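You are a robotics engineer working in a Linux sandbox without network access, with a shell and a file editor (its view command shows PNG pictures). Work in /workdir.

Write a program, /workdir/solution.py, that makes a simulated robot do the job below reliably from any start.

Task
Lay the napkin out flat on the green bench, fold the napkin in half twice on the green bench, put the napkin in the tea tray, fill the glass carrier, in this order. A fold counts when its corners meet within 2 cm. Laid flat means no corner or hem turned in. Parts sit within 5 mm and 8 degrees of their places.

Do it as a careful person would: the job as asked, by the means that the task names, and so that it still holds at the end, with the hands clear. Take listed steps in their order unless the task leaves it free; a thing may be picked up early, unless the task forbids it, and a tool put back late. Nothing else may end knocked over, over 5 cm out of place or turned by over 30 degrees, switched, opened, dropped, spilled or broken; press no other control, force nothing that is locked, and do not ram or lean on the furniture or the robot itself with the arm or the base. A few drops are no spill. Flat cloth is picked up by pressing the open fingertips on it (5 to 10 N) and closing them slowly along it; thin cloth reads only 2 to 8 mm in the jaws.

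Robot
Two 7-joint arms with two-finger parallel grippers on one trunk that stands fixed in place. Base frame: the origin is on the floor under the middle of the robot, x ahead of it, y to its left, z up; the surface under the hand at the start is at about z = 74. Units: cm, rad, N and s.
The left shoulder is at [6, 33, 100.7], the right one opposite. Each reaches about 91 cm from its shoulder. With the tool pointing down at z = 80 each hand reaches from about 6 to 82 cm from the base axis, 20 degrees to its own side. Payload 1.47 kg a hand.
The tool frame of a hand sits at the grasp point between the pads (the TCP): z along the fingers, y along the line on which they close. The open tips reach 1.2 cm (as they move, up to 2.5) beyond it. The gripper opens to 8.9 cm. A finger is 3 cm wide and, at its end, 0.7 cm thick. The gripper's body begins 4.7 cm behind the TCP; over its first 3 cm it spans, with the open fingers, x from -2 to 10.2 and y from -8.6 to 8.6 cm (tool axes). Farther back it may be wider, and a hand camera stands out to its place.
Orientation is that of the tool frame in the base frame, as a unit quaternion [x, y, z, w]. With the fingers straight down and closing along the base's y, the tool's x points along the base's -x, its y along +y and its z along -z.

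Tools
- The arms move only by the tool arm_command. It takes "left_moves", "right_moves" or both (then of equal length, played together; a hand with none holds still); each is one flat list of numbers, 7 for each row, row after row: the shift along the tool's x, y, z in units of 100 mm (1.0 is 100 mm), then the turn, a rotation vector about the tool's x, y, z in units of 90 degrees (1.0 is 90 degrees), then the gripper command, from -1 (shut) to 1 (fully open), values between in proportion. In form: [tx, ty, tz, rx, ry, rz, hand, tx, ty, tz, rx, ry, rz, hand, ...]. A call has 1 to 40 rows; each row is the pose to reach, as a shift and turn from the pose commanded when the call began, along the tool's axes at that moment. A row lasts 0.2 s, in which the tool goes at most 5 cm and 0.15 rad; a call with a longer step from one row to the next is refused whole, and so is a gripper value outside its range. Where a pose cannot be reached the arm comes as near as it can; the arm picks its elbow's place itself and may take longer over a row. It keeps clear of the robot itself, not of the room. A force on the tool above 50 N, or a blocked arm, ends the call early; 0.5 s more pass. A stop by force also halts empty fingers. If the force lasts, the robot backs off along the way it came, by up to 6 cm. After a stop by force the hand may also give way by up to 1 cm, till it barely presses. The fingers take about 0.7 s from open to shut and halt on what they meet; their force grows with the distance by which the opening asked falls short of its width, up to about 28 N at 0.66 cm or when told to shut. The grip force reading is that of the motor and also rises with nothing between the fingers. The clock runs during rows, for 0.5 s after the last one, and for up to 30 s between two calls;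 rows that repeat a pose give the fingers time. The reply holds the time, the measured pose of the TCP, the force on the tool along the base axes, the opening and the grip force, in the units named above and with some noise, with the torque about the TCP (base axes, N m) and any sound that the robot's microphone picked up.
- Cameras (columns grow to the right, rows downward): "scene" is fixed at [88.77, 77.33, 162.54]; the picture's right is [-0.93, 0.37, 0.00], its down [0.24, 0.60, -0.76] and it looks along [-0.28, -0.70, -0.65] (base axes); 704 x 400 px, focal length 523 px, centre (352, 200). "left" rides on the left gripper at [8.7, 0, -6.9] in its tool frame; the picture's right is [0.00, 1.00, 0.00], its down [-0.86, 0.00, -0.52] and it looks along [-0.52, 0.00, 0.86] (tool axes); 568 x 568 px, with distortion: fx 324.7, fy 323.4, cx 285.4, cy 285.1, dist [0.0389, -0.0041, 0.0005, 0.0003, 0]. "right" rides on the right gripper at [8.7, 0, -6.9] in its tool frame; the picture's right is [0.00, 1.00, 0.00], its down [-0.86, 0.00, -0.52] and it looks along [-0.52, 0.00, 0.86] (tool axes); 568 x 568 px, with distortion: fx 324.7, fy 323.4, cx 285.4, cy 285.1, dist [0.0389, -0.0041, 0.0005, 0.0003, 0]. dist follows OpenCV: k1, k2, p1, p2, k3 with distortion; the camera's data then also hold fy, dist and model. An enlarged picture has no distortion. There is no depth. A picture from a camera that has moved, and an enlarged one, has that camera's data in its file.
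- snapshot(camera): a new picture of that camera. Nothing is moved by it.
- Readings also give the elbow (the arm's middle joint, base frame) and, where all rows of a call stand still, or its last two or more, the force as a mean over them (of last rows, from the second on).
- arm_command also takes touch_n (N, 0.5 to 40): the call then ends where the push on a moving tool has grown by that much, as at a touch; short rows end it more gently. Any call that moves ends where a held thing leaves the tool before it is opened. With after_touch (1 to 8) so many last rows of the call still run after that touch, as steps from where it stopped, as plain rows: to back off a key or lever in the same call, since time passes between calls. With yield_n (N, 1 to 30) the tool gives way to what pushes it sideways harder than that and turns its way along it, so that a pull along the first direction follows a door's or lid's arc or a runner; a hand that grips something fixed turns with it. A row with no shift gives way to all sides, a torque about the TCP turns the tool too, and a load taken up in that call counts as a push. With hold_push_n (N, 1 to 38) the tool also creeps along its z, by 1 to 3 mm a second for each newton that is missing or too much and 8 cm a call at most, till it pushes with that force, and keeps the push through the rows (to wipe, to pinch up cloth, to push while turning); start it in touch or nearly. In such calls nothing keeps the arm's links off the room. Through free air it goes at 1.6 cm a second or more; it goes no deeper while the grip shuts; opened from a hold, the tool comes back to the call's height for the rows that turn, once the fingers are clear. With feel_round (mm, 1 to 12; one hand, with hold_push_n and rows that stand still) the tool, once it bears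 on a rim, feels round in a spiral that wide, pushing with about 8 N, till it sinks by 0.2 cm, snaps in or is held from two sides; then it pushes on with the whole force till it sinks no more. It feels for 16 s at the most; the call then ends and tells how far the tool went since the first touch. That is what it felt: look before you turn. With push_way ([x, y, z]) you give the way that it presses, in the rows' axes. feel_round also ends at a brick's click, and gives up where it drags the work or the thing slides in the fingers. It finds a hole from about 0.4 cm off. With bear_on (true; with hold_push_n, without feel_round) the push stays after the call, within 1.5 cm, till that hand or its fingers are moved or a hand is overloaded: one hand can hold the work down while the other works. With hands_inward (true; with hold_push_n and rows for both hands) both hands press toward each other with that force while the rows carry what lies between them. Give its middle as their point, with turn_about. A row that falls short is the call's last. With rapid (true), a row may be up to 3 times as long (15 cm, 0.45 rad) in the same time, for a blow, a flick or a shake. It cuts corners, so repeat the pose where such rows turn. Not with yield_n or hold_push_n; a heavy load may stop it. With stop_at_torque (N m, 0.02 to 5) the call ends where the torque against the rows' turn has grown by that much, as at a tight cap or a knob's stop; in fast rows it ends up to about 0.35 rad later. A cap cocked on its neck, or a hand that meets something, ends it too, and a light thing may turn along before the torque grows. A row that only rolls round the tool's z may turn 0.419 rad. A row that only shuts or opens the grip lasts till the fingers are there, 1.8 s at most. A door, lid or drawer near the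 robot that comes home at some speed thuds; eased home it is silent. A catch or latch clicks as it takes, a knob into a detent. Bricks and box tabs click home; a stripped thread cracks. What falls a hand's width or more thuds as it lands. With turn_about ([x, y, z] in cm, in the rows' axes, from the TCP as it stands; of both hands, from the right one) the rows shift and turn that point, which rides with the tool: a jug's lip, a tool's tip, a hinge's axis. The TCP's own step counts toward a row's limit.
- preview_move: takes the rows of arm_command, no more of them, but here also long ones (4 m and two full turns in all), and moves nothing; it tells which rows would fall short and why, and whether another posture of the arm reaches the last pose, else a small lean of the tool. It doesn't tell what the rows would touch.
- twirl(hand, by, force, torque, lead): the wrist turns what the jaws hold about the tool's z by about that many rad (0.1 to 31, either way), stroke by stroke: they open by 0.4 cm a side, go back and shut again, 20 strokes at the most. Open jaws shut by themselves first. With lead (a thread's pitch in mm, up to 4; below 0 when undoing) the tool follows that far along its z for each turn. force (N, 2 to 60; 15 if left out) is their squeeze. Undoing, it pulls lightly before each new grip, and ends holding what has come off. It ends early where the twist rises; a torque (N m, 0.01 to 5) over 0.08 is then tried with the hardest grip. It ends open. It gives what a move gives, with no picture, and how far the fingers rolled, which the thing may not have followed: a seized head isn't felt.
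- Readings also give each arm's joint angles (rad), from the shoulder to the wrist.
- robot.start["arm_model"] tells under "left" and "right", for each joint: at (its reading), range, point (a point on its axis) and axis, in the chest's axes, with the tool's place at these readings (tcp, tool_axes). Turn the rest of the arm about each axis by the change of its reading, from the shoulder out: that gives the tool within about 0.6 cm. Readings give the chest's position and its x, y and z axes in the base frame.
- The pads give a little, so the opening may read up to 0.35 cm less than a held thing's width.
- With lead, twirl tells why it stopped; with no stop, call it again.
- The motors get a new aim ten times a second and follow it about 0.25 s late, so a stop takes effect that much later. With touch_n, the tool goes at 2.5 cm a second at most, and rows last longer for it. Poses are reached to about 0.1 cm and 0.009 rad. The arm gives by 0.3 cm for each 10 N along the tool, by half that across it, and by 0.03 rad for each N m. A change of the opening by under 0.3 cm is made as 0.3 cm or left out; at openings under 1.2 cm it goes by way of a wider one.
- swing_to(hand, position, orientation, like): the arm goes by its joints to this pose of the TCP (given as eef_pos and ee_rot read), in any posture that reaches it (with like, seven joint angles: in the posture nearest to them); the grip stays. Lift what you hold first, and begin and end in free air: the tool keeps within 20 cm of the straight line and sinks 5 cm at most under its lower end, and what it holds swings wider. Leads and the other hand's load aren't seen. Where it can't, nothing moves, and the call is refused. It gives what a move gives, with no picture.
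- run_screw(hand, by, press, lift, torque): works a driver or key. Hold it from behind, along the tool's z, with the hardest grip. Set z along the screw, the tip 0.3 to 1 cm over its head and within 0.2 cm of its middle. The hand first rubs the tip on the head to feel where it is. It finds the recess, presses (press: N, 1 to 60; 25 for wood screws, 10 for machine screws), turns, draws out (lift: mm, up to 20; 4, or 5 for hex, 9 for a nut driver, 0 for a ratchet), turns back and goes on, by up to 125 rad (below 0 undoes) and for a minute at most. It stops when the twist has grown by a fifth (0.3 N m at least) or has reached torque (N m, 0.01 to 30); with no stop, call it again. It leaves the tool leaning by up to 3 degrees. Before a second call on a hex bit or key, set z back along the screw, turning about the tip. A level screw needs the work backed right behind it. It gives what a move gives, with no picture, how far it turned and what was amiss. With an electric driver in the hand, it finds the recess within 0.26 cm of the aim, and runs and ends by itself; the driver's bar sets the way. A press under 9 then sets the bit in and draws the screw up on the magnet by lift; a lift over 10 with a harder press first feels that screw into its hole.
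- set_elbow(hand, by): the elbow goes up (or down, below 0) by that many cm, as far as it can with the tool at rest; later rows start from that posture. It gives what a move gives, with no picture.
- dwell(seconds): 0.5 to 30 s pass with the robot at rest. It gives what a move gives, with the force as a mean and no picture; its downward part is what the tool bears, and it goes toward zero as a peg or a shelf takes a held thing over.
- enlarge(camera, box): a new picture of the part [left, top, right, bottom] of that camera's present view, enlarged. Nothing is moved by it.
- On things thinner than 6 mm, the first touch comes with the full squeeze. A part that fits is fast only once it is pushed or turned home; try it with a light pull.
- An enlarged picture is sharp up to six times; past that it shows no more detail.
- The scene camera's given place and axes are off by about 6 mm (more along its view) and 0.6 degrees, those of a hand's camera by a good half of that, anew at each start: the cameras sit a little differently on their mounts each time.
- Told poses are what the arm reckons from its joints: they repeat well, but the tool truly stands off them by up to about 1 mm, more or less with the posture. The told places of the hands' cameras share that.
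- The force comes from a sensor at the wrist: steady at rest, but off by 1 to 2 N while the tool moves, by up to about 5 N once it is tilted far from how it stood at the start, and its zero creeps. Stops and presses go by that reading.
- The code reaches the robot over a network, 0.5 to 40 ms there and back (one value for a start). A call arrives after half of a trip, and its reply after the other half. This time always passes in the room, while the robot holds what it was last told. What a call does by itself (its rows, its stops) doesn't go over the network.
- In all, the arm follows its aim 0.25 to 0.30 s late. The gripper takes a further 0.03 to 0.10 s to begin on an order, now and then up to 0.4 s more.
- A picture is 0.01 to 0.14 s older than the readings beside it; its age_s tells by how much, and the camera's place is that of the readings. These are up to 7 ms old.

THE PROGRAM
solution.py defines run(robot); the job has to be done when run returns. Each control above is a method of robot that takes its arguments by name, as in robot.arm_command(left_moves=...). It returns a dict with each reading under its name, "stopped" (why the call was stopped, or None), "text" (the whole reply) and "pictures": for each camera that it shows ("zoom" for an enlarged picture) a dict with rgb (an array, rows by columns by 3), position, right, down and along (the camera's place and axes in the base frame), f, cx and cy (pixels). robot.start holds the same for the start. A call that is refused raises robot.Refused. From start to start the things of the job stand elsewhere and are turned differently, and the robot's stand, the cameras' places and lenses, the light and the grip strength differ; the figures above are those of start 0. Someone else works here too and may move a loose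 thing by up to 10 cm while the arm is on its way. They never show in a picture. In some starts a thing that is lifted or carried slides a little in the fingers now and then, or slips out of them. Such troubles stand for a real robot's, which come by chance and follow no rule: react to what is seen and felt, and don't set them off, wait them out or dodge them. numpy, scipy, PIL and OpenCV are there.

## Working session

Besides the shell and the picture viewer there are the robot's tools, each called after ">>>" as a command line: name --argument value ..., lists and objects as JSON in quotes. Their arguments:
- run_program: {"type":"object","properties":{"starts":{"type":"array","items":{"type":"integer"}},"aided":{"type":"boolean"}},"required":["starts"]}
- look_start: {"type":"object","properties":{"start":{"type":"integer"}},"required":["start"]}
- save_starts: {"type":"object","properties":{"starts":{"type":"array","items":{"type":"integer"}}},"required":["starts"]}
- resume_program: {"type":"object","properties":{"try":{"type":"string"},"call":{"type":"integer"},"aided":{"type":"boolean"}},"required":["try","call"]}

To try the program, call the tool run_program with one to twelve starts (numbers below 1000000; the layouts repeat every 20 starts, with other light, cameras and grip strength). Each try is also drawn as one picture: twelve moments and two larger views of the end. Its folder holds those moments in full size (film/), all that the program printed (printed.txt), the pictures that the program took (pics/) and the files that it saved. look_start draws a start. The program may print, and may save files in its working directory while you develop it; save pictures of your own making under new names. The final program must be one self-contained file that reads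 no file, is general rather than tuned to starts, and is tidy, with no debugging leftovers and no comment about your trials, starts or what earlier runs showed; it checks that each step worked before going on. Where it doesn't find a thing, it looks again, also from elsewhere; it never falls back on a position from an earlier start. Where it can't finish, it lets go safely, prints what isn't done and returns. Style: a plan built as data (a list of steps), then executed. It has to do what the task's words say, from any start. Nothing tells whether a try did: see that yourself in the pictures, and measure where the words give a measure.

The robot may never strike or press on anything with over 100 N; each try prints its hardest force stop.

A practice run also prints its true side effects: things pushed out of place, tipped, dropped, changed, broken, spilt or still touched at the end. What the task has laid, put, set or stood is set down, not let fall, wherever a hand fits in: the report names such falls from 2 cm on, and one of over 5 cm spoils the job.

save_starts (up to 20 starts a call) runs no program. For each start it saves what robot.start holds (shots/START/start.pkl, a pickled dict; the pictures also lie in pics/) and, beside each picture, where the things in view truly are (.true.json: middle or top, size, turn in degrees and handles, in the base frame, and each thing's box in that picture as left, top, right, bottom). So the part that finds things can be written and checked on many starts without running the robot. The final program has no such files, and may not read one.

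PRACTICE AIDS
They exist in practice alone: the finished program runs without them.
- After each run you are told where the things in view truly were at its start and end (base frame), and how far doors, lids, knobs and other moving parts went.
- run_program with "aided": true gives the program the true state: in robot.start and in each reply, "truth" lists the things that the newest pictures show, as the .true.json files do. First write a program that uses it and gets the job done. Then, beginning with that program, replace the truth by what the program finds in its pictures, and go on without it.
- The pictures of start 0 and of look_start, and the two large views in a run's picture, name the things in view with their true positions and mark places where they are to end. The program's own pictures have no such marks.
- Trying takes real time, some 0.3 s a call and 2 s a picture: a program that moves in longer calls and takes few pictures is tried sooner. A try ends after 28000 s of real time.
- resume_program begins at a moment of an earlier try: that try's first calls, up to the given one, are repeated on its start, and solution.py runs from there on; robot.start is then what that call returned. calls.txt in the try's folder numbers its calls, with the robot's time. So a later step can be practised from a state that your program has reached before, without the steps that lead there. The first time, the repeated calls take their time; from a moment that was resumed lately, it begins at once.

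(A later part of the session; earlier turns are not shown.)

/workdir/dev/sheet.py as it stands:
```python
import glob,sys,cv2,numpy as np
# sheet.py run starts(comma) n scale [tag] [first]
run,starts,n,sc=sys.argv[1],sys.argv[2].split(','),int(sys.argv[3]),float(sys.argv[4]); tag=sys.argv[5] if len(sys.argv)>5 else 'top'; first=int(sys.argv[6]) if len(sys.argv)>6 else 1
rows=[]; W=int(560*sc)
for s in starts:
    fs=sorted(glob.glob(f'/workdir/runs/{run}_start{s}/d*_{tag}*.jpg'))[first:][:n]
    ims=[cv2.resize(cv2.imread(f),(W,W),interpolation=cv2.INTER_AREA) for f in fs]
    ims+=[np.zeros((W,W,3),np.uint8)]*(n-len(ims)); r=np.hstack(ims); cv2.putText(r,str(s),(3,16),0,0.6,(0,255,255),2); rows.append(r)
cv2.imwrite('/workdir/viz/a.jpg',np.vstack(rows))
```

>>> run_program --starts '[40,41,42,43,44,45,46,47,48,49,50,51]' --aided true

```text
start 40: the program crashed; ended at 16 s after 15 calls; force stops 0; side effects: none; picture: runs/026_start40/film.png
truly, at the start (base frame, cm): napkin middle [52.0, -20.0, 76.1], its own corners [[53.4, -18.6, 74.1], [42.5, -25.2, 74.6], [46.4, -17.6, 75.2], [53.2, -22.6, 78.9]], 17% lying open; green bench top [69.8, -19.8, 74.0], turned -90.0 degrees; tea tray top [52.6, -52.9, 74.4], turned -117.0 degrees; glass carrier middle [59.7, 10.2, 80.7], turned -94.0 degrees; chai glass middle [37.0, 4.2, 78.0], turned -87.0 degrees; chai glass middle [38.1, 15.0, 78.0], turned -108.0 degrees; chai glass middle [46.2, 1.3, 78.0], turned -57.0 degrees; chai glass middle [46.2, 10.1, 78.0], turned -86.0 degrees; tea tray middle [52.6, -52.9, 75.1], turned -117.0 degrees
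truly, at the end (base frame, cm): napkin middle [52.0, -20.0, 76.1], its own corners [[53.4, -18.6, 74.1], [42.5, -25.2, 74.6], [46.4, -17.6, 75.2], [53.2, -22.6, 78.9]], 17% lying open; green bench top [69.8, -19.8, 74.0], turned -90.0 degrees; tea tray top [52.6, -52.9, 74.4], turned -117.0 degrees; glass carrier middle [61.0, 2.4, 80.7], turned -95.0 degrees; chai glass middle [37.0, 4.2, 78.0], turned -87.0 degrees; chai glass middle [38.1, 15.0, 78.0], turned -108.0 degrees; chai glass middle [46.2, 1.3, 78.0], turned -57.0 degrees; chai glass middle [46.2, 10.1, 78.0], turned -86.0 degrees
Traceback (most recent call last):
  File "solution.py", line 1669, in run
    if not known: bench.survey(); known=True
                  ~~~~~~~~~~~~^^
  File "solution.py", line 889, in survey
    if count >= len(tour) and self.take_stock(views):
                              ~~~~~~~~~~~~~~~^^^^^^^
  File "solution.py", line 902, in take_stock
    raise Moved("things were moved while they were looked at")
<run_path>.Moved: things were moved while they were looked at

During handling of the above exception, another exception occurred:

Traceback (most recent call last):
  File "solution.py", line 1673, in run
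    trace('FAIL',plan[i].__name__,e); fails+=1; S.fingers.give_up()
                                                ~~~~~~~~~~~~~~~~~^^
  File "solution.py", line 1100, in give_up
    arms, posts, low = self.arms, self.bench.posts(), {}
                                  ~~~~~~~~~~~~~~~~^^
  File "solution.py", line 830, in posts
    posts += [(*ring, FLOOR_RADIUS, RING_HEIGHT + WIRE) for ring in ring_places(self.carrier)]
                                                                    ~~~~~~~~~~~^^^^^^^^^^^^^^
  File "solution.py", line 443, in ring_places
    return carrier[:2] + RING_OFFSET * unit(carrier[2] + np.array([45.0, 135.0, 225.0, 315.0]))
           ~~~~~~~^^^^
TypeError: 'NoneType' object is not subscriptable

start 41: the program ran to its end; ended at 410 s after 252 calls; force stops 0; side effects: none; picture: runs/026_start41/film.png
truly, at the start (base frame, cm): napkin middle [52.0, -15.0, 76.1], its own corners [[53.4, -13.5, 74.1], [42.5, -20.2, 74.6], [46.4, -12.5, 75.2], [53.2, -17.6, 78.9]], 17% lying open; green bench top [69.8, -14.8, 74.0], turned -90.0 degrees; tea tray top [53.5, -45.5, 74.4], turned -85.0 degrees; glass carrier middle [61.2, 14.4, 80.7], turned -88.0 degrees; chai glass middle [36.7, 6.4, 78.0], turned -109.0 degrees; chai glass middle [37.9, 19.6, 78.0], turned -96.0 degrees; chai glass middle [45.9, 8.9, 78.0], turned -102.0 degrees; chai glass middle [48.3, 19.3, 78.0], turned -81.0 degrees; tea tray middle [53.5, -45.5, 75.1], turned -85.0 degrees
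truly, at the end (base frame, cm): napkin middle [49.7, -13.6, 74.4], its own corners [[35.1, -28.0, 74.4], [32.2, -1.2, 74.2], [61.4, -1.9, 74.1], [65.1, -22.0, 74.1]], 76% lying open; green bench top [69.8, -14.8, 74.0], turned -90.0 degrees; tea tray top [53.5, -45.5, 74.4], turned -85.0 degrees; glass carrier middle [61.2, 14.4, 80.7], turned -88.0 degrees; chai glass middle [36.7, 6.4, 78.0], turned -109.0 degrees; chai glass middle [37.9, 19.6, 78.0], turned -96.0 degrees; chai glass middle [45.9, 8.9, 78.0], turned -102.0 degrees; chai glass middle [48.3, 19.3, 78.0], turned -81.0 degrees

start 42: the program ran to its end; ended at 492 s after 262 calls; force stops 0; side effects: none; picture: runs/026_start42/film.png
truly, at the start (base frame, cm): napkin middle [47.0, -15.0, 76.1], its own corners [[48.4, -13.6, 74.1], [37.5, -20.2, 74.6], [41.4, -12.6, 75.2], [48.2, -17.6, 78.9]], 17% lying open; green bench top [64.8, -14.8, 74.0], turned -90.0 degrees; tea tray top [45.1, -46.6, 74.4], turned -67.0 degrees; glass carrier middle [56.8, 14.5, 80.7], turned -85.0 degrees; chai glass middle [32.3, 6.2, 78.0], turned -96.0 degrees; chai glass middle [34.1, 17.1, 78.0], turned -95.0 degrees; chai glass middle [43.5, 7.2, 78.0], turned -101.0 degrees; chai glass middle [43.9, 18.7, 78.0], turned -74.0 degrees; tea tray middle [45.1, -46.6, 75.1], turned -67.0 degrees
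truly, at the end (base frame, cm): napkin middle [44.3, -49.3, 75.0], its own corners [[47.7, -37.9, 74.8], [46.1, -38.7, 74.6], [47.9, -39.3, 75.2], [48.7, -38.9, 74.5]], 26% lying open; green bench top [64.8, -14.8, 74.0], turned -90.0 degrees; tea tray top [43.6, -48.8, 74.4], turned -63.0 degrees; glass carrier middle [56.8, 14.5, 80.7], turned -85.0 degrees; chai glass middle [60.2, 18.4, 78.4], turned -97.0 degrees; chai glass middle [60.6, 11.0, 78.4], turned -94.0 degrees; chai glass middle [52.8, 17.7, 78.4], turned -103.0 degrees; chai glass middle [53.5, 10.4, 78.4], turned -73.0 degrees; tea tray middle [43.6, -48.8, 75.1], turned -63.0 degrees

start 43: the program ran to its end; ended at 423 s after 243 calls; force stops 0; side effects: none; picture: runs/026_start43/film.png
truly, at the start (base frame, cm): napkin middle [42.0, -20.0, 76.1], its own corners [[43.4, -18.5, 74.1], [32.5, -25.2, 74.6], [36.4, -17.5, 75.2], [43.2, -22.6, 78.9]], 17% lying open; green bench top [59.8, -19.8, 74.0], turned -90.0 degrees; tea tray top [42.1, -53.7, 74.4], turned -85.0 degrees; glass carrier middle [51.9, 7.2, 80.7], turned -85.0 degrees; chai glass middle [28.6, 3.1, 78.0], turned -90.0 degrees; chai glass middle [27.9, 12.5, 78.0], turned -59.0 degrees; chai glass middle [36.8, 4.6, 78.0], turned -101.0 degrees; chai glass middle [39.4, 14.5, 78.0], turned -96.0 degrees; tea tray middle [42.1, -53.7, 75.1], turned -85.0 degrees
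truly, at the end (base frame, cm): napkin middle [51.4, -17.9, 74.3], its own corners [[34.8, -35.1, 74.9], [67.8, -34.1, 74.2], [67.4, -5.4, 74.1], [35.7, -2.9, 74.1]], 94% lying open; green bench top [59.8, -19.8, 74.0], turned -90.0 degrees; tea tray top [42.1, -53.7, 74.4], turned -85.0 degrees; glass carrier middle [51.9, 7.2, 80.7], turned -85.0 degrees; chai glass middle [28.6, 3.1, 78.0], turned -90.0 degrees; chai glass middle [27.9, 12.5, 78.0], turned -59.0 degrees; chai glass middle [36.8, 4.6, 78.0], turned -101.0 degrees; chai glass middle [39.4, 14.5, 78.0], turned -96.0 degrees

start 44: the program ran to its end; ended at 407 s after 234 calls; force stops 0; side effects: none; picture: runs/026_start44/film.png
truly, at the start (base frame, cm): napkin middle [47.0, -25.0, 76.1], its own corners [[48.4, -23.5, 74.1], [37.5, -30.2, 74.6], [41.4, -22.5, 75.2], [48.2, -27.6, 78.9]], 17% lying open; green bench top [64.8, -24.8, 74.0], turned -90.0 degrees; tea tray top [48.7, -57.6, 74.4], turned -96.0 degrees; glass carrier middle [56.2, 4.8, 80.7], turned -124.0 degrees; chai glass middle [30.8, -2.5, 78.0], turned -102.0 degrees; chai glass middle [33.7, 9.2, 78.0], turned -56.0 degrees; chai glass middle [40.4, 0.6, 78.0], turned -94.0 degrees; chai glass middle [42.4, 9.8, 78.0], turned -95.0 degrees
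truly, at the end (base frame, cm): napkin middle [47.7, -25.4, 74.2], its own corners [[30.7, -42.2, 74.2], [62.3, -41.4, 75.1], [63.3, -17.6, 74.4], [32.4, -12.2, 74.1]], 87% lying open; green bench top [64.8, -24.8, 74.0], turned -90.0 degrees; tea tray top [48.7, -57.6, 74.4], turned -96.0 degrees; glass carrier middle [56.2, 4.8, 80.7], turned -124.0 degrees; chai glass middle [30.8, -2.5, 78.0], turned -102.0 degrees; chai glass middle [33.7, 9.2, 78.0], turned -56.0 degrees; chai glass middle [40.4, 0.6, 78.0], turned -94.0 degrees; chai glass middle [42.4, 9.8, 78.0], turned -95.0 degrees

start 45: the program ran to its end; ended at 540 s after 296 calls; force stops 0; side effects: none; picture: runs/026_start45/film.png
truly, at the start (base frame, cm): napkin middle [47.0, -15.0, 76.1], its own corners [[48.4, -13.5, 74.1], [37.5, -20.2, 74.6], [41.4, -12.5, 75.2], [48.2, -17.6, 78.9]], 17% lying open; green bench top [64.8, -14.8, 74.0], turned -90.0 degrees; tea tray top [47.3, -49.9, 74.4], turned -89.0 degrees; glass carrier middle [54.3, 12.6, 80.7], turned -93.0 degrees; chai glass middle [34.7, 9.8, 78.0], turned -86.0 degrees; chai glass middle [34.6, 17.8, 78.0], turned -95.0 degrees; chai glass middle [42.7, 9.9, 78.0], turned -94.0 degrees; chai glass middle [42.1, 19.0, 78.0], turned -93.0 degrees; tea tray middle [47.3, -49.9, 75.1], turned -89.0 degrees
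truly, at the end (base frame, cm): napkin middle [49.0, -13.5, 74.2], its own corners [[31.2, -30.3, 74.5], [62.6, -25.2, 74.2], [66.0, 1.8, 74.4], [32.6, 2.8, 74.1]], 96% lying open; green bench top [64.8, -14.8, 74.0], turned -90.0 degrees; tea tray top [47.3, -49.9, 74.4], turned -89.0 degrees; glass carrier middle [54.3, 12.6, 80.7], turned -93.0 degrees; chai glass middle [57.6, 8.8, 78.4], turned -90.0 degrees; chai glass middle [58.0, 16.2, 78.4], turned -121.0 degrees; chai glass middle [50.3, 9.1, 78.4], turned -96.0 degrees; chai glass middle [50.7, 16.4, 78.4], turned -93.0 degrees; tea tray middle [47.3, -49.9, 75.1], turned -89.0 degrees

start 46: the program ran to its end; ended at 424 s after 217 calls; force stops 0; side effects: none; picture: runs/026_start46/film.png
truly, at the start (base frame, cm): napkin middle [52.0, -30.0, 76.1], its own corners [[53.4, -28.6, 74.1], [42.5, -35.2, 74.6], [46.4, -27.6, 75.2], [53.2, -32.6, 78.9]], 17% lying open; green bench top [69.8, -29.8, 74.0], turned -90.0 degrees; tea tray top [49.8, -63.3, 74.4], turned -68.0 degrees; glass carrier middle [60.7, -3.4, 80.7], turned -80.0 degrees; chai glass middle [38.9, -6.8, 78.0], turned -82.0 degrees; chai glass middle [37.1, 1.5, 78.0], turned -79.0 degrees; chai glass middle [47.6, -5.2, 78.0], turned -92.0 degrees; chai glass middle [47.8, 4.2, 78.0], turned -98.0 degrees; tea tray middle [49.8, -63.3, 75.1], turned -68.0 degrees
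truly, at the end (base frame, cm): napkin middle [39.8, -37.2, 74.5], its own corners [[46.5, -41.6, 74.1], [34.1, -15.4, 74.2], [59.2, -34.8, 74.1], [38.0, -51.0, 74.1]], 60% lying open; green bench top [69.8, -29.8, 74.0], turned -90.0 degrees; tea tray top [49.8, -63.3, 74.4], turned -68.0 degrees; glass carrier middle [60.7, -3.4, 80.7], turned -80.0 degrees; chai glass middle [38.9, -6.8, 78.0], turned -82.0 degrees; chai glass middle [37.1, 1.5, 78.0], turned -79.0 degrees; chai glass middle [47.6, -5.2, 78.0], turned -92.0 degrees; chai glass middle [47.8, 4.2, 78.0], turned -98.0 degrees; tea tray middle [49.8, -63.3, 75.1], turned -68.0 degrees

start 47: the program ran to its end; ended at 422 s after 221 calls; force stops 0; side effects: none; picture: runs/026_start47/film.png
truly, at the start (base frame, cm): napkin middle [42.0, -30.0, 76.1], its own corners [[43.4, -28.5, 74.1], [32.5, -35.2, 74.6], [36.4, -27.5, 75.2], [43.2, -32.6, 78.9]], 17% lying open; green bench top [59.8, -29.8, 74.0], turned -90.0 degrees; tea tray top [42.1, -59.7, 74.4], turned -106.0 degrees; glass carrier middle [49.5, 2.2, 80.7], turned -99.0 degrees; chai glass middle [27.9, -7.4, 78.0], turned -107.0 degrees; chai glass middle [27.3, 3.4, 78.0], turned -85.0 degrees; chai glass middle [36.2, -7.2, 78.0], turned -96.0 degrees; chai glass middle [35.8, 3.1, 78.0], turned -87.0 degrees; tea tray middle [42.1, -59.7, 75.1], turned -106.0 degrees
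truly, at the end (base frame, cm): napkin middle [42.0, -61.1, 75.0], its own corners [[50.8, -53.6, 74.5], [47.7, -52.4, 74.6], [52.1, -55.0, 74.8], [51.2, -56.0, 75.0]], 26% lying open; green bench top [59.8, -29.8, 74.0], turned -90.0 degrees; tea tray top [42.3, -60.6, 74.4], turned -104.0 degrees; glass carrier middle [49.5, 2.2, 80.7], turned -99.0 degrees; chai glass middle [27.9, -7.4, 78.0], turned -107.0 degrees; chai glass middle [27.3, 3.4, 78.0], turned -85.0 degrees; chai glass middle [36.2, -7.2, 78.0], turned -96.0 degrees; chai glass middle [35.8, 3.1, 78.0], turned -87.0 degrees; tea tray middle [42.3, -60.6, 75.1], turned -104.0 degrees

start 48: the program ran to its end; ended at 536 s after 272 calls; force stops 0; side effects: none; picture: runs/026_start48/film.png
truly, at the start (base frame, cm): napkin middle [42.0, -20.0, 76.1], its own corners [[43.4, -18.5, 74.1], [32.5, -25.2, 74.6], [36.4, -17.5, 75.2], [43.2, -22.6, 78.9]], 17% lying open; green bench top [59.8, -19.8, 74.0], turned -90.0 degrees; tea tray top [40.8, -49.7, 74.4], turned -88.0 degrees; glass carrier middle [51.5, 6.3, 80.7], turned -108.0 degrees; chai glass middle [26.7, 2.4, 78.0], turned -63.0 degrees; chai glass middle [26.6, 14.2, 78.0], turned -68.0 degrees; chai glass middle [36.2, 1.6, 78.0], turned -100.0 degrees; chai glass middle [37.9, 13.0, 78.0], turned -68.0 degrees; tea tray middle [40.8, -49.7, 75.1], turned -88.0 degrees
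truly, at the end (base frame, cm): napkin middle [51.1, -19.7, 74.2], its own corners [[32.6, -4.1, 74.4], [36.6, -36.9, 74.1], [67.7, -35.2, 74.2], [65.9, -2.1, 74.1]], 94% lying open; green bench top [59.8, -19.8, 74.0], turned -90.0 degrees; tea tray top [40.9, -49.9, 74.4], turned -88.0 degrees; glass carrier middle [51.5, 6.3, 80.7], turned -108.0 degrees; chai glass middle [53.9, 1.7, 78.4], turned -64.0 degrees; chai glass middle [56.2, 8.7, 78.4], turned -70.0 degrees; chai glass middle [46.8, 4.1, 78.4], turned -102.0 degrees; chai glass middle [49.2, 10.9, 78.4], turned -68.0 degrees; tea tray middle [40.9, -49.9, 75.1], turned -88.0 degrees; spice box middle [55.6, 24.7, 57.5], turned -90.0 degrees

start 49: the program ran to its end; ended at 426 s after 249 calls; force stops 0; side effects: none; picture: runs/026_start49/film.png
truly, at the start (base frame, cm): napkin middle [42.0, -25.0, 76.1], its own corners [[43.4, -23.5, 74.1], [32.5, -30.2, 74.6], [36.4, -22.5, 75.2], [43.2, -27.6, 78.9]], 17% lying open; green bench top [59.8, -24.8, 74.0], turned -90.0 degrees; tea tray top [42.1, -54.4, 74.4], turned -89.0 degrees; glass carrier middle [51.4, 2.5, 80.7], turned -54.0 degrees; chai glass middle [25.8, -1.6, 78.0], turned -100.0 degrees; chai glass middle [29.4, 10.1, 78.0], turned -112.0 degrees; chai glass middle [36.7, 0.2, 78.0], turned -89.0 degrees; chai glass middle [37.6, 7.6, 78.0], turned -95.0 degrees; tea tray middle [42.1, -54.4, 75.1], turned -89.0 degrees
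truly, at the end (base frame, cm): napkin middle [47.7, -24.4, 74.3], its own corners [[64.0, -42.1, 74.1], [62.6, -16.5, 74.6], [31.6, -7.3, 74.1], [31.8, -40.3, 74.2]], 88% lying open; green bench top [59.8, -24.8, 74.0], turned -90.0 degrees; tea tray top [42.3, -54.9, 74.4], turned -88.0 degrees; glass carrier middle [51.4, 2.5, 80.7], turned -54.0 degrees; chai glass middle [25.8, -1.6, 78.0], turned -100.0 degrees; chai glass middle [29.4, 10.1, 78.0], turned -112.0 degrees; chai glass middle [36.7, 0.2, 78.0], turned -89.0 degrees; chai glass middle [37.6, 7.6, 78.0], turned -95.0 degrees

start 50: the program ran to its end; ended at 380 s after 207 calls; force stops 0; side effects: none; picture: runs/026_start50/film.png
truly, at the start (base frame, cm): napkin middle [47.0, -15.0, 76.1], its own corners [[48.4, -13.5, 74.1], [37.5, -20.2, 74.6], [41.4, -12.5, 75.2], [48.2, -17.6, 78.9]], 17% lying open; green bench top [64.8, -14.8, 74.0], turned -90.0 degrees; tea tray top [50.5, -46.9, 74.4], turned -77.0 degrees; glass carrier middle [57.4, 11.7, 80.7], turned -63.0 degrees; chai glass middle [32.4, 8.5, 78.0], turned -103.0 degrees; chai glass middle [32.0, 17.7, 78.0], turned -55.0 degrees; chai glass middle [41.9, 7.4, 78.0], turned -113.0 degrees; chai glass middle [43.4, 19.7, 78.0], turned -91.0 degrees; tea tray middle [50.5, -46.9, 75.1], turned -77.0 degrees
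truly, at the end (base frame, cm): napkin middle [50.5, -46.8, 75.1], its own corners [[57.8, -36.7, 74.5], [53.9, -37.3, 74.8], [56.2, -38.1, 75.1], [55.3, -36.6, 74.5]], 26% lying open; green bench top [64.8, -14.8, 74.0], turned -90.0 degrees; tea tray top [50.5, -46.9, 74.4], turned -77.0 degrees; glass carrier middle [57.4, 11.7, 80.7], turned -63.0 degrees; chai glass middle [32.0, 17.7, 78.0], turned -55.0 degrees; chai glass middle [41.9, 7.4, 78.0], turned -113.0 degrees; chai glass middle [43.4, 19.7, 78.0], turned -91.0 degrees; tea tray middle [50.5, -46.9, 75.1], turned -77.0 degrees

start 51: the program ran to its end; ended at 598 s after 284 calls; force stops 0; side effects: none; picture: runs/026_start51/film.png
truly, at the start (base frame, cm): napkin middle [52.0, -20.0, 76.1], its own corners [[53.4, -18.5, 74.1], [42.5, -25.2, 74.6], [46.4, -17.5, 75.2], [53.2, -22.6, 78.9]], 17% lying open; green bench top [69.8, -19.8, 74.0], turned -90.0 degrees; tea tray top [52.5, -49.2, 74.4], turned -72.0 degrees; glass carrier middle [61.0, 7.8, 80.7], turned -94.0 degrees; chai glass middle [36.4, 4.3, 78.0], turned -89.0 degrees; chai glass middle [39.2, 13.4, 78.0], turned -114.0 degrees; chai glass middle [48.0, 4.0, 78.0], turned -78.0 degrees; chai glass middle [49.0, 12.0, 78.0], turned -85.0 degrees; tea tray middle [52.5, -49.2, 75.1], turned -72.0 degrees
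truly, at the end (base frame, cm): napkin middle [43.9, -17.5, 74.5], its own corners [[38.0, -6.9, 74.1], [49.3, -5.0, 74.1], [62.2, -28.3, 74.1], [30.8, -36.0, 74.2]], 74% lying open; green bench top [69.8, -19.8, 74.0], turned -90.0 degrees; tea tray top [52.5, -49.2, 74.4], turned -72.0 degrees; glass carrier middle [61.4, 7.6, 80.7], turned -94.0 degrees; chai glass middle [64.8, 3.5, 78.4], turned -92.0 degrees; chai glass middle [65.5, 10.9, 78.4], turned -111.0 degrees; chai glass middle [57.5, 4.2, 78.4], turned -78.0 degrees; chai glass middle [58.0, 11.5, 78.4], turned -59.0 degrees; tea tray middle [52.5, -49.2, 75.1], turned -72.0 degrees
```

```bash
cd /workdir && cat > dev/short.py <<'E'
import sys,re
run=sys.argv[1]
for s in sys.argv[2].split(','):
    out=[]
    for l in open(f'/workdir/runs/{run}_start{s}/log.txt'):
        t=l.split()[0]; w=l.split()
        if ' seen area' in l: out.append('['+(l.split(']] ')[-1].split()[0] if ']]' in l else '?')+']')
        elif ' holds ' in l: out.append('h%.0f/%s/%s'%(float(w[2]),w[3].split('.')[0],w[4][0]))
        elif 'lifted' in l: out.append(l.split('lifted ')[1].strip().replace(' ','').replace('0.','.')[1:-1])
        elif 'taut' in l: out.append('t%.0f'%float(w[2]))
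        elif ' kite ' in l: out.append('K')
        elif w[1] in('fold1','fold2','tray'): out.append(w[1].upper()+l.split('pairs')[1].strip())
        elif ' weave ' in l: out.append('W%.1f'%max(map(float,re.findall(r'\d+\.\d*',l.split('corners')[1]))))
        elif '!!' in l and 'changed by as much' not in l: out.append('!!('+l.split('!!')[1].strip()[:70]+')')
        elif 'DONE lay' in l or 'FAIL' in l or 'refused' in l or 'no route' in l: out.append('<'+l.strip()[:70]+'>')
    print(s+':',' '.join(out))
E
python3 dev/short.py 026 41,42,43,44,45,46,47,48,49,50,51
```

```text
41: [0.17] h31/None/a .21 K [0.57] h6/186/h .12 t31 K <91 FAIL lay_flat something on the bench has been moved> [0.41] h10/8/h .21,.33 t19 [0.75] h3/188/h .24,.24 t24 [0.91] h8/188/h .24,.24 t23 [0.97] W3.5 h2/8/h .27,.24 t23 [0.9] h3/8/h .24,.24 t23 [0.91] h3/188/h .27,.21 t25 [0.96] W1.8 h3/8/h .21,.24 t24 [0.92] h3/188/h .24,.24 t22 [0.8] h6/8/h .24,.24 t18 [0.79] h4/188/h .36,.24 [0.77] h6/188/h .69,.24 [0.76] <410 FAIL lay_flat the napkin did not come to lie flat>
42: [0.17] h30/None/a .24 K [0.48] h8/188/h .24 t27 [0.97] [0.97] W0.6 <78 DONE lay_flat> .24,.2 <113 FAIL fold_once something on the bench has been moved> <148 FAIL fold_once the napkin does not lie smooth> [0.49] h9/184/h .4,.28 t29 [0.5] h8/184/h .88,1.08 t32 [0.65] h9/4/h .2,.28 t18 [0.76] h4/184/h .24,.24 t25 [0.97] W0.5 <270 DONE lay_flat> .24,.24 [0.51] [0.51] FOLD1[1.26 1.56 34.35] .32 [0.26] FOLD2[1.53 1.86 3.13] .36 [0.26] TRAY[1.14 1.45 2.61]
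43: [0.17] h31/None/a .23 K [0.3] h24/180/a K <52 FAIL lay_flat something on the bench has been moved> [0.36] h25/180/a .19,.27 t41 [0.42] h8/0/h .3 t27 [0.45] h27/180/a .27,.23 t39 [0.32] h26/180/a .34 t38 [0.41] h23/0/a .34 t24 [0.38] h25/0/a .49 t21 [0.4] h25/0/a [0.42] h8/180/h .72,.23 t32 [0.46] h28/0/a .3,.57 t23 [0.44] h24/0/a .19 t22 [0.44] h4/0/h .23 t22 [0.48] h29/180/a .23,.42 t21 [0.56] h9/0/h .23 t29 [0.94] W2.7 <423 FAIL lay_flat the napkin did not come to lie flat>
44: [0.17] h31/None/a .24 K [0.43] h25/180/a K [0.43] h23/180/a .24 t27 [0.67] h6/0/h .19 t25 [0.97] W1.5 h2/180/h .24,.24 t25 [0.97] W1.5 h3/0/h .24,.19 t23 [0.9] h4/180/h .19,.19 t22 [0.87] h5/180/h .19,.19 t22 [0.86] h8/180/h .16,.19 t22 [0.83] h8/0/h .19,.24 t20 [0.84] h4/180/h .32,.24 t20 [0.83] h5/180/h .24,.32 t22 [0.8] h9/0/h .24,.24 t29 [0.8] h9/180/h .19,.19 t23 [0.87] <407 FAIL lay_flat the napkin did not come to lie flat>
45: [0.17] h31/None/a .2 K [0.49] h24/180/a K [0.5] h23/180/a .88 t30 [0.62] h5/0/h .2 t25 [0.97] W0.6 <114 DONE lay_flat> .2,.2 [0.5] <151 FAIL fold_once something on the bench has been moved> <187 FAIL fold_once the napkin does not lie smooth> [0.5] h3/180/h .32,.32 t23 [0.49] h22/180/a .36,.28 t25 [0.48] h3/180/h .28 t25 [0.5] h5/180/h .24,.36 t25 [0.51] h3/0/h 1.04,.92 t24 [0.96] W3.3 h1/180/h .2,.24 t23 [0.92] h3/0/h .28,.2 t20 [0.92] h2/180/h .2,.2 t25 [0.96] W3.4 <417 FAIL lay_flat the napkin did not come to lie flat>
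46: [0.17] h31/None/a .23 K [0.4] h26/180/a K [0.41] h26/180/a .33 t28 [0.62] h13/0/h [0.63] h7/0/h .29,.2 t17 [0.8] h5/180/h .33,.29 t18 [0.83] h6/0/h .96,.2 t19 [0.74] h5/180/h <228 no route 0.95 1.0> [0.74] h9/0/h .56,.23 t28 [0.69] h27/180/a .23,.23 t33 <302 FAIL lay_flat something on the bench has been moved> [0.63] [0.63] h24/180/a .23,.36 t32 [0.55] h24/180/a .33 t30 [0.58] <422 FAIL lay_flat the napkin did not come to lie flat>
47: [0.17] h30/None/a .19 K [0.53] h28/180/a K [0.41] h33/0/a .29 t23 [0.58] h7/180/h <104 no route -2.31 1.0> [0.58] h10/180/h <107 no route -1.91 1.0> [0.58] h14/180/h <108 no route -1.89 1.0> [0.58] h16/180/h <110 no route -1.94 1.0> [0.58] h19/180/h <113 no route -1.89 1.0> [0.58] h22/0/a .19 t37 [0.48] h7/180/h .19 t28 [0.72] h8/0/h .19,.19 t23 [0.86] h5/0/h .19,.26 t20 [0.94] h9/0/h .19,.26 t23 [0.96] h7/0/h .19,.26 t25 [0.97] h6/180/h .19,.26 t27 [0.98] W0.6 <329 DONE lay_flat> .26,.19 [0.51] [0.51] FOLD1[1.24 1.49 34.3] .48 [0.26] FOLD2[1.29 1.48 5.06] .77 [0.26] TRAY[1.36 1.93 5.11]
48: [0.17] h31/None/a .2 K [0.37] h28/0/a K [0.43] h7/0/h .24 t25 [0.95] h4/0/h .97,.28 t24 [0.98] W1.0 <132 DONE lay_flat> .2,.2 [0.51] [0.51] FOLD1[1.57 1.62 33.93] .32 [0.26] FOLD2[0.66 2.76 3.37] .84 [0.26] TRAY[0.14 1.9 3.65] [0.26] h15/180/h !!(stopped in row 7 (left hand): the held thing left the tool; the comman) .32,.97 t18 [0.28] h26/0/a .2,.28 t32 [0.29] h23/0/a .32 t31 [0.29] h23/0/a .32 t36 [0.41] h7/180/h .2 t28 [0.93] h3/0/h .99,.2 t24 [0.94] <415 FAIL lay_flat the napkin did not come to lie flat>
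49: [0.17] h31/None/a .18 K [0.46] h6/180/h .18 t28 [0.99] W0.6 <64 DONE lay_flat> .18,.22 [0.51] [0.51] FOLD1[0.22 0.47 34.3] .3 [0.26] FOLD2[0.36 1.43 3.41] .37 [0.26] TRAY[0.33 1.46 3.12] [0.26] h30/None/a .37 K [0.17] K [0.18] [0.18] h47/None/a .37 K [0.37] h26/180/a K [0.33] h27/180/a .18 t29 [0.38] h24/180/a .3 t32 [0.35] h24/180/a .89 t33 [0.37] h24/180/a [0.38] h26/0/a 1.0,.3 t25 [0.5] h4/0/h .3 t25 [0.61] h5/180/h .22,.18 t23 [0.89] h2/180/h .22,.18 t23 [0.88] <426 FAIL lay_flat the napkin did not come to lie flat>
50: [0.17] h31/None/a .24 K [0.35] h23/180/a K [0.45] h23/180/a .24 t42 [0.46] h7/0/h .24 t29 [0.96] W0.8 <111 DONE lay_flat> .24,.24 [0.5] [0.5] FOLD1[1.52 2.86 35.01] .24 [0.25] FOLD2[0.66 1.81 3.09] .32 [0.25] TRAY[0.42 1.3 2.] [0.25] h31/None/a .68 K [0.34] h13/0/h .2 t31 [0.51] h7/180/h .24,.2 t23 [0.96] W0.4 <287 DONE lay_flat> .24,.28 [0.5] FOLD1[0.66 0.71 33.65] .32 [0.26] FOLD2[0.81 1.77 4.22] .92 [0.26] TRAY[1.59 1.85 3.96]
51: [0.17] h30/None/a .24 K [0.41] h25/178/a K [0.38] h23/178/a .24 t29 [0.61] h23/-2/a .24 t42 [0.44] h4/178/h .32 t24 [0.45] h25/178/a .95,.32 t22 [0.57] h24/178/a 1.09 t35 [0.49] h7/178/h .27 t29 [0.5] h25/-2/a .32,.24 t24 [0.86] h10/178/h [0.88] h7/-2/h .92,.2 t22 [0.93] h28/178/a .2,.24 t32 [0.76] h16/178/h [0.79] h6/178/h .41,.24 t24 [0.74] <419 FAIL lay_flat the napkin did not come to lie flat> <530 FAIL the hand did not get over the carrier>
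```

```bash
cd /workdir && python3 dev/sheet.py 026 41,44,45,47 7 0.46 top 3; grep -h "check" runs/026_start*/log.txt | cut -c1-200 | head -40
```

```text
91 check [-3.51 -3.78 -4.69 -4.62 50.32] None [53.6 -45.15 5.28] [None, [53.5, -45.5, 75.1]]
171 check [-4.48 -4.24 0.09 0.95] [53.67 -45.51 5.56] [53.7 -45.59 5.99] [None]
199 check [-4.54 -4.32 0.85] None [53.7 -45.59 5.99] [None]
286 check [-4.56 -4.36 0.13 0.83] [53.59 -45.64 5.5] [53.7 -45.59 5.99] [None]
319 check [-4.55 -4.37 0.14 0.81] [53.58 -45.65 5.4] [53.7 -45.59 5.99] [None]
347 check [-4.55 -4.34 0.11 0.83] [53.6 -45.63 5.49] [53.7 -45.59 5.99] [None]
375 check [-4.34 -4.53 0.12 0.84] [53.59 -45.65 5.46] [53.7 -45.59 5.99] [None]
113 check [1.91] [44.16 -48.18 25.51] [45.17 -46.55 22.61] [None, [44.0, -48.2, 75.1]]
370 check [0.98] [43.68 -48.97 26.55] [44.1 -48.08 25.38] [None, [43.6, -48.8, 75.1]]
52 check [-3.65 -3.64 -5.73 46.75] None [42.18 -53.91 5.7] [None, [42.1, -53.7, 75.1]]
151 check [-5.6 5.9] None [47.38 -49.99 1.12] [None]
302 check [6.91 0.08] [49.61 -63.29 21.31] [49.54 -63.34 21.45] [None, [49.8, -63.3, 75.1]]
104 check [-2.94 -3.69 -5.25 -5.74 -4.3 0.85 0.31] [53.09 -49.74 17.71] [52.53 -49.11 16.85] [None, [52.5, -49.2, 75.1]]
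```

View /workdir/viz/a.jpg

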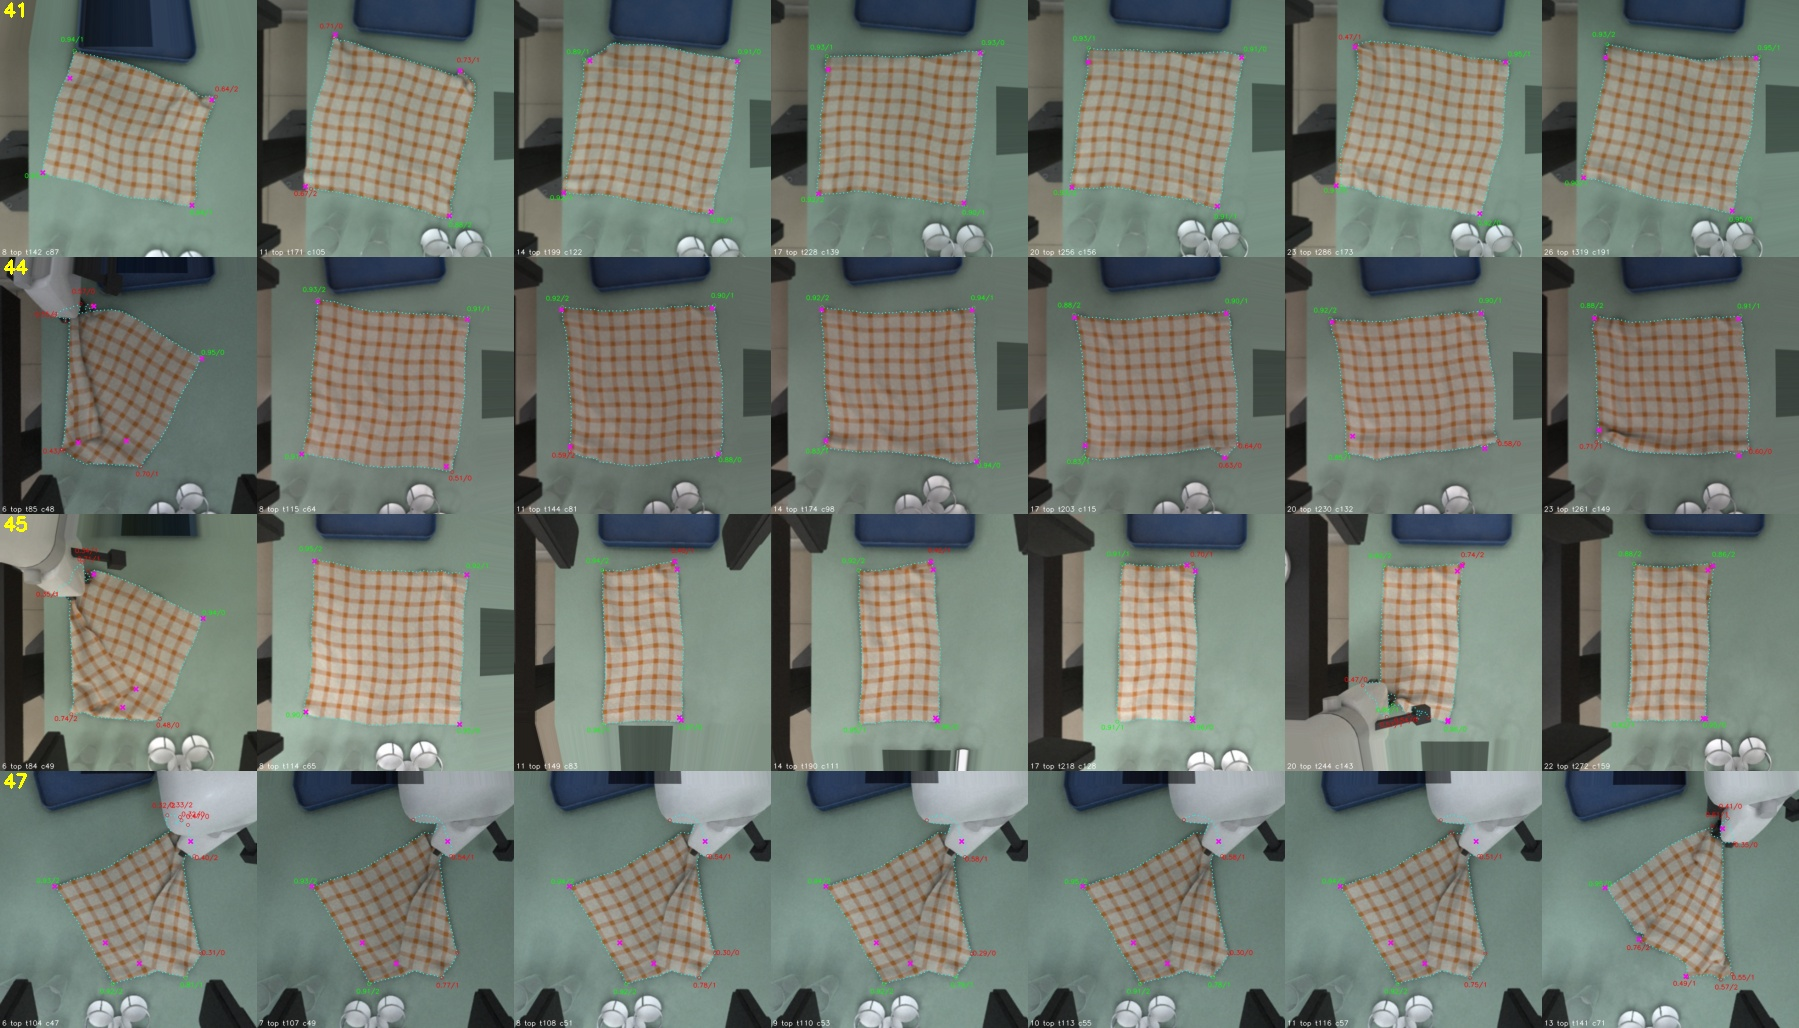

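```bash
cd /workdir && for s in 42 47 48 49 50; do echo == $s; grep -E "fold1|fold2| tray call|hung run|frame|weaves" runs/026_start$s/log.txt | cut -c1-210 | sed 's/call [0-9]* //'; done; python3 - <<'E'
import glob,cv2,numpy as np
rows=[]
for s,k in ((42,0),(47,0),(48,0),(49,0),(50,0),(50,1)):
    r=[cv2.resize(cv2.imread(sorted(glob.glob(f'/workdir/runs/026_start{s}/d*_{t}.jpg'),key=lambda f:int(f.split('/d')[-1].split('_')[0]))[k]),(310,310),interpolation=cv2.INTER_AREA) for t in ('fold1','fold2','tray')]
    rows.append(np.vstack(r))
cv2.imwrite('/workdir/viz/a.jpg',np.hstack(rows))
E
```

```text
== 42
84 weaves [((10.0, 10.0), np.int64(100), [49.83, -17.51]), ((10.0, 10.0), np.int64(100), [50.01, -17.23])]
101 hung run 30 way 188 [[64.3, 5.2, 78.0], [64.9, -28.4, 81.1], [69.3, -29.0, 81.7], [65.7, 3.9, 78.2]] 0.13 96.8 pairs [1.92 4.48 34.76]
148 weaves [((5.0, 10.0), np.int64(49), [43.92, -16.34]), ((5.0, 10.0), np.int64(49), [44.03, -15.87])]
278 weaves [((10.0, 10.0), np.int64(100), [48.83, -16.36]), ((10.0, 10.0), np.int64(100), [48.95, -15.88])]
297 hung run 30 way 184 [[71.1, -31.7, 80.3], [65.4, 1.5, 77.9], [68.4, 2.5, 78.4], [70.8, -30.3, 79.8]] 0.16 95.1 pairs [1.52 3.2 34.36]
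311 fold1 [[50.9, -32.5, 76.4], [50.8, 0.6, 74.1], [50.8, 1.8, 74.5], [51.6, -31.8, 75.2]] 0.51 76.7 pairs [1.26 1.56 34.35]
311 frame [44.16 -15.79] 182.14 [17.32 34.2] area 0.51 mid [[43.6, -15.6, 74.3]]
316 weaves [((5.0, 10.0), np.int64(46), [44.75, -15.31]), ((5.0, 10.0), np.int64(44), [44.93, -14.84])]
334 hung run 30 way -80 [[42.0, 0.0, 78.6], [39.8, 1.0, 78.9], [37.6, 4.4, 80.1], [42.0, -0.3, 80.2]] 0.08 95.6 pairs [1.63 2.44 6.44]
344 fold2 [[44.7, -14.1, 74.4], [42.8, -14.3, 74.1], [44.0, -15.2, 75.2], [44.8, -16.7, 74.2]] 0.26 78.0 pairs [1.53 1.86 3.13]
344 frame [38.41 -24.11] -81.25 [17.3 17.82] area 0.26 mid [[38.3, -24.1, 74.7]]
370 tray [[47.7, -37.9, 74.8], [46.1, -38.7, 74.6], [47.9, -39.3, 75.2], [48.7, -38.9, 74.5]] 0.26 77.5 pairs [1.14 1.45 2.61]
370 frame [44.21 -49.3] -63.25 [16.61 17.49] area 0.25 mid [[44.3, -49.3, 75.0]]
== 47
335 weaves [((10.0, 10.0), np.int64(100), [46.24, -26.91]), ((10.0, 10.0), np.int64(100), [46.46, -26.21])]
353 hung run 30 way 180 [[68.6, -45.6, 77.6], [67.1, -44.0, 78.2], [68.1, -11.5, 78.4], [70.3, -13.3, 79.1]] 0.11 94.9 pairs [2.27 2.93 34.11]
368 fold1 [[52.1, -46.0, 74.1], [51.1, -44.9, 74.1], [52.0, -11.7, 74.4], [52.0, -12.9, 74.7]] 0.51 75.4 pairs [1.24 1.49 34.3]
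368 frame [43.99 -28.12] 179.53 [16.68 32.96] area 0.49 mid [[44.0, -28.1, 74.2]]
376 weaves [((5.0, 10.0), np.int64(50), [43.21, -28.24]), ((5.0, 10.0), np.int64(50), [43.5, -27.53])]
392 hung run 32 way -106 [[62.2, -16.9, 80.0], [60.7, -13.6, 79.0], [65.0, -10.9, 80.8], [65.0, -9.9, 82.2]] 0.09 96.0 pairs [1.72 3.76 7.85]
401 fold2 [[58.7, -31.5, 74.1], [56.4, -28.6, 74.3], [60.1, -31.9, 74.4], [59.2, -32.8, 74.6]] 0.26 77.1 pairs [1.29 1.48 5.06]
401 frame [49.05 -36.22] -109.32 [16.54 17.74] area 0.25 mid [[49.1, -36.5, 74.5]]
422 tray [[50.8, -53.6, 74.5], [47.7, -52.4, 74.6], [52.1, -55.0, 74.8], [51.2, -56.0, 75.0]] 0.26 77.7 pairs [1.36 1.93 5.11]
422 frame [42.14 -60.84] -98.89 [16.4 17.26] area 0.24 mid [[42.0, -61.1, 75.0]]
== 48
138 weaves [((10.0, 10.0), np.int64(100), [50.26, -18.25]), ((10.0, 10.0), np.int64(100), [50.18, -18.17])]
156 hung run 30 way 180 [[66.3, -37.1, 77.9], [67.3, -35.7, 77.8], [66.5, -2.8, 78.8], [66.9, -4.0, 77.9]] 0.13 94.6 pairs [1.55 1.72 34.31]
176 fold1 [[51.0, -36.8, 75.5], [51.7, -36.4, 74.1], [51.1, -2.9, 74.2], [51.8, -4.3, 74.1]] 0.51 76.8 pairs [1.57 1.62 33.93]
176 frame [43.87 -19.82] 181.08 [16.89 33.64] area 0.49 mid [[43.6, -19.9, 74.2]]
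184 weaves [((5.0, 10.0), np.int64(49), [44.4, -19.56]), ((5.0, 10.0), np.int64(49), [44.4, -19.46])]
196 hung run 26 way -88 [[47.9, -3.0, 79.1], [47.6, -5.7, 81.0], [45.0, -2.6, 80.3], [45.5, -4.0, 80.7]] 0.09 95.5 pairs [1.54 2.72 4.11]
207 fold2 [[48.6, -16.4, 74.1], [47.9, -19.7, 74.1], [45.7, -17.2, 74.4], [45.9, -17.8, 74.2]] 0.26 77.9 pairs [0.66 2.76 3.37]
207 frame [38.85 -24.47] -90.70 [16.49 18.36] area 0.25 mid [[39.1, -24.9, 74.9]]
235 tray [[49.6, -40.1, 74.5], [49.5, -42.0, 74.5], [47.5, -43.0, 74.8], [47.4, -43.0, 74.7]] 0.26 78.0 pairs [0.14 1.9 3.65]
235 frame [40.5 -49.65] -88.39 [17.79 17.8] area 0.26 mid [[40.9, -50.2, 75.0]]
== 49
69 weaves [((10.0, 10.0), np.int64(100), [48.35, -25.89]), ((10.0, 10.0), np.int64(100), [48.24, -25.89])]
88 hung run 30 way 180 [[65.1, -7.3, 77.9], [66.6, -39.7, 77.6], [68.7, -38.9, 77.9], [66.1, -7.7, 78.7]] 0.13 94.7 pairs [1.34 2.27 32.44]
102 fold1 [[51.5, -5.7, 74.1], [52.0, -40.0, 74.1], [52.1, -39.8, 74.1], [51.3, -6.0, 74.4]] 0.51 75.4 pairs [0.22 0.47 34.3]
102 frame [44.3 -23.59] 180.91 [17.63 32.72] area 0.50 mid [[44.2, -23.4, 74.2]]
107 weaves [((6.0, 10.0), np.int64(51), [44.77, -23.76]), ((5.0, 10.0), np.int64(50), [45.53, -23.67])]
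122 hung run 30 way -83 [[41.9, -1.1, 78.9], [41.6, -6.6, 80.5], [41.5, -7.0, 80.3], [40.9, -1.2, 80.0]] 0.08 96.9 pairs [0.46 1.49 6.08]
131 fold2 [[46.1, -20.0, 74.1], [44.1, -22.6, 74.1], [44.3, -22.9, 74.1], [45.5, -21.2, 74.6]] 0.26 77.5 pairs [0.36 1.43 3.41]
131 frame [38.68 -30.43] -81.83 [18.04 16.87] area 0.26 mid [[38.6, -30.5, 74.8]]
157 tray [[49.1, -45.6, 74.5], [46.8, -47.7, 74.6], [47.1, -47.6, 74.5], [48.8, -46.9, 75.1]] 0.26 78.0 pairs [0.33 1.46 3.12]
157 frame [40.96 -55.23] -84.03 [16.89 17.49] area 0.26 mid [[41.1, -55.6, 75.1]]
== 50
117 weaves [((10.0, 10.0), np.int64(100), [50.11, -14.93]), ((10.0, 10.0), np.int64(100), [50.51, -14.61])]
133 hung run 30 way 180 [[69.8, 2.9, 78.3], [69.9, -29.5, 79.3], [70.3, -31.6, 78.2], [69.4, 1.5, 78.5]] 0.13 94.4 pairs [1.47 2.4 34.5]
147 fold1 [[51.2, 3.5, 74.3], [50.5, -29.1, 74.5], [52.0, -31.5, 74.1], [51.4, 2.0, 74.2]] 0.5 75.5 pairs [1.52 2.86 35.01]
147 frame [44.08 -14.53] 180.39 [17.34 33.47] area 0.50 mid [[44.1, -14.3, 74.2]]
157 weaves [((5.0, 10.0), np.int64(49), [44.83, -14.91]), ((5.0, 10.0), np.int64(49), [45.34, -14.53])]
174 hung run 30 way -77 [[44.1, 6.2, 78.9], [44.4, 1.8, 80.2], [45.1, 2.2, 79.9], [44.3, 5.8, 80.6]] 0.07 96.7 pairs [0.86 1.76 4.6]
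183 fold2 [[49.7, -12.0, 74.1], [48.2, -14.7, 74.0], [50.0, -14.5, 74.1], [50.2, -13.9, 74.3]] 0.25 78.2 pairs [0.66 1.81 3.09]
183 frame [44.62 -23.5] -74.80 [18.57 16.3] area 0.26 mid [[44.5, -22.9, 74.7]]
207 tray [[56.6, -37.0, 74.9], [55.4, -37.3, 74.5], [56.8, -38.4, 74.5], [56.8, -38.7, 74.8]] 0.25 78.9 pairs [0.42 1.3 2.]
207 frame [50.76 -47.62] -74.97 [16.9 16.67] area 0.25 mid [[50.6, -47.3, 75.0]]
293 weaves [((10.0, 10.0), np.int64(100), [49.85, -13.99]), ((10.0, 10.0), np.int64(100), [49.45, -14.3])]
315 hung run 30 way 180 [[67.8, -31.4, 78.1], [65.5, 0.5, 78.0], [67.0, 0.0, 77.7], [68.7, -32.3, 80.0]] 0.1 94.4 pairs [1.61 2.29 33.02]
326 fold1 [[50.9, -32.9, 74.1], [52.0, 0.6, 74.1], [52.3, 0.3, 74.6], [50.2, -33.0, 74.1]] 0.5 76.3 pairs [0.66 0.71 33.65]
326 frame [44.33 -15.49] 180.0 [17.29 32.91] area 0.50 mid [[43.8, -15.8, 74.3]]
331 weaves [((6.0, 10.0), np.int64(49), [44.6, -15.46]), ((6.0, 10.0), np.int64(50), [44.13, -15.84])]
347 hung run 30 way -77 [[47.0, 4.8, 79.7], [43.5, 3.3, 79.6], [44.5, 5.2, 80.3], [44.0, 2.5, 79.1]] 0.08 97.1 pairs [1.07 2.26 3.83]
356 fold2 [[51.7, -13.3, 74.1], [48.0, -13.6, 74.1], [49.7, -13.7, 74.6], [47.6, -14.3, 74.1]] 0.26 78.7 pairs [0.81 1.77 4.22]
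356 frame [44.63 -23.84] -74.72 [17.59 18.25] area 0.26 mid [[44.5, -23.3, 74.8]]
380 tray [[57.8, -36.7, 74.5], [53.9, -37.3, 74.8], [56.2, -38.1, 75.1], [55.3, -36.6, 74.5]] 0.26 78.1 pairs [1.59 1.85 3.96]
380 frame [50.57 -46.89] -75.51 [17.7 18.18] area 0.27 mid [[50.5, -46.8, 75.1]]
```

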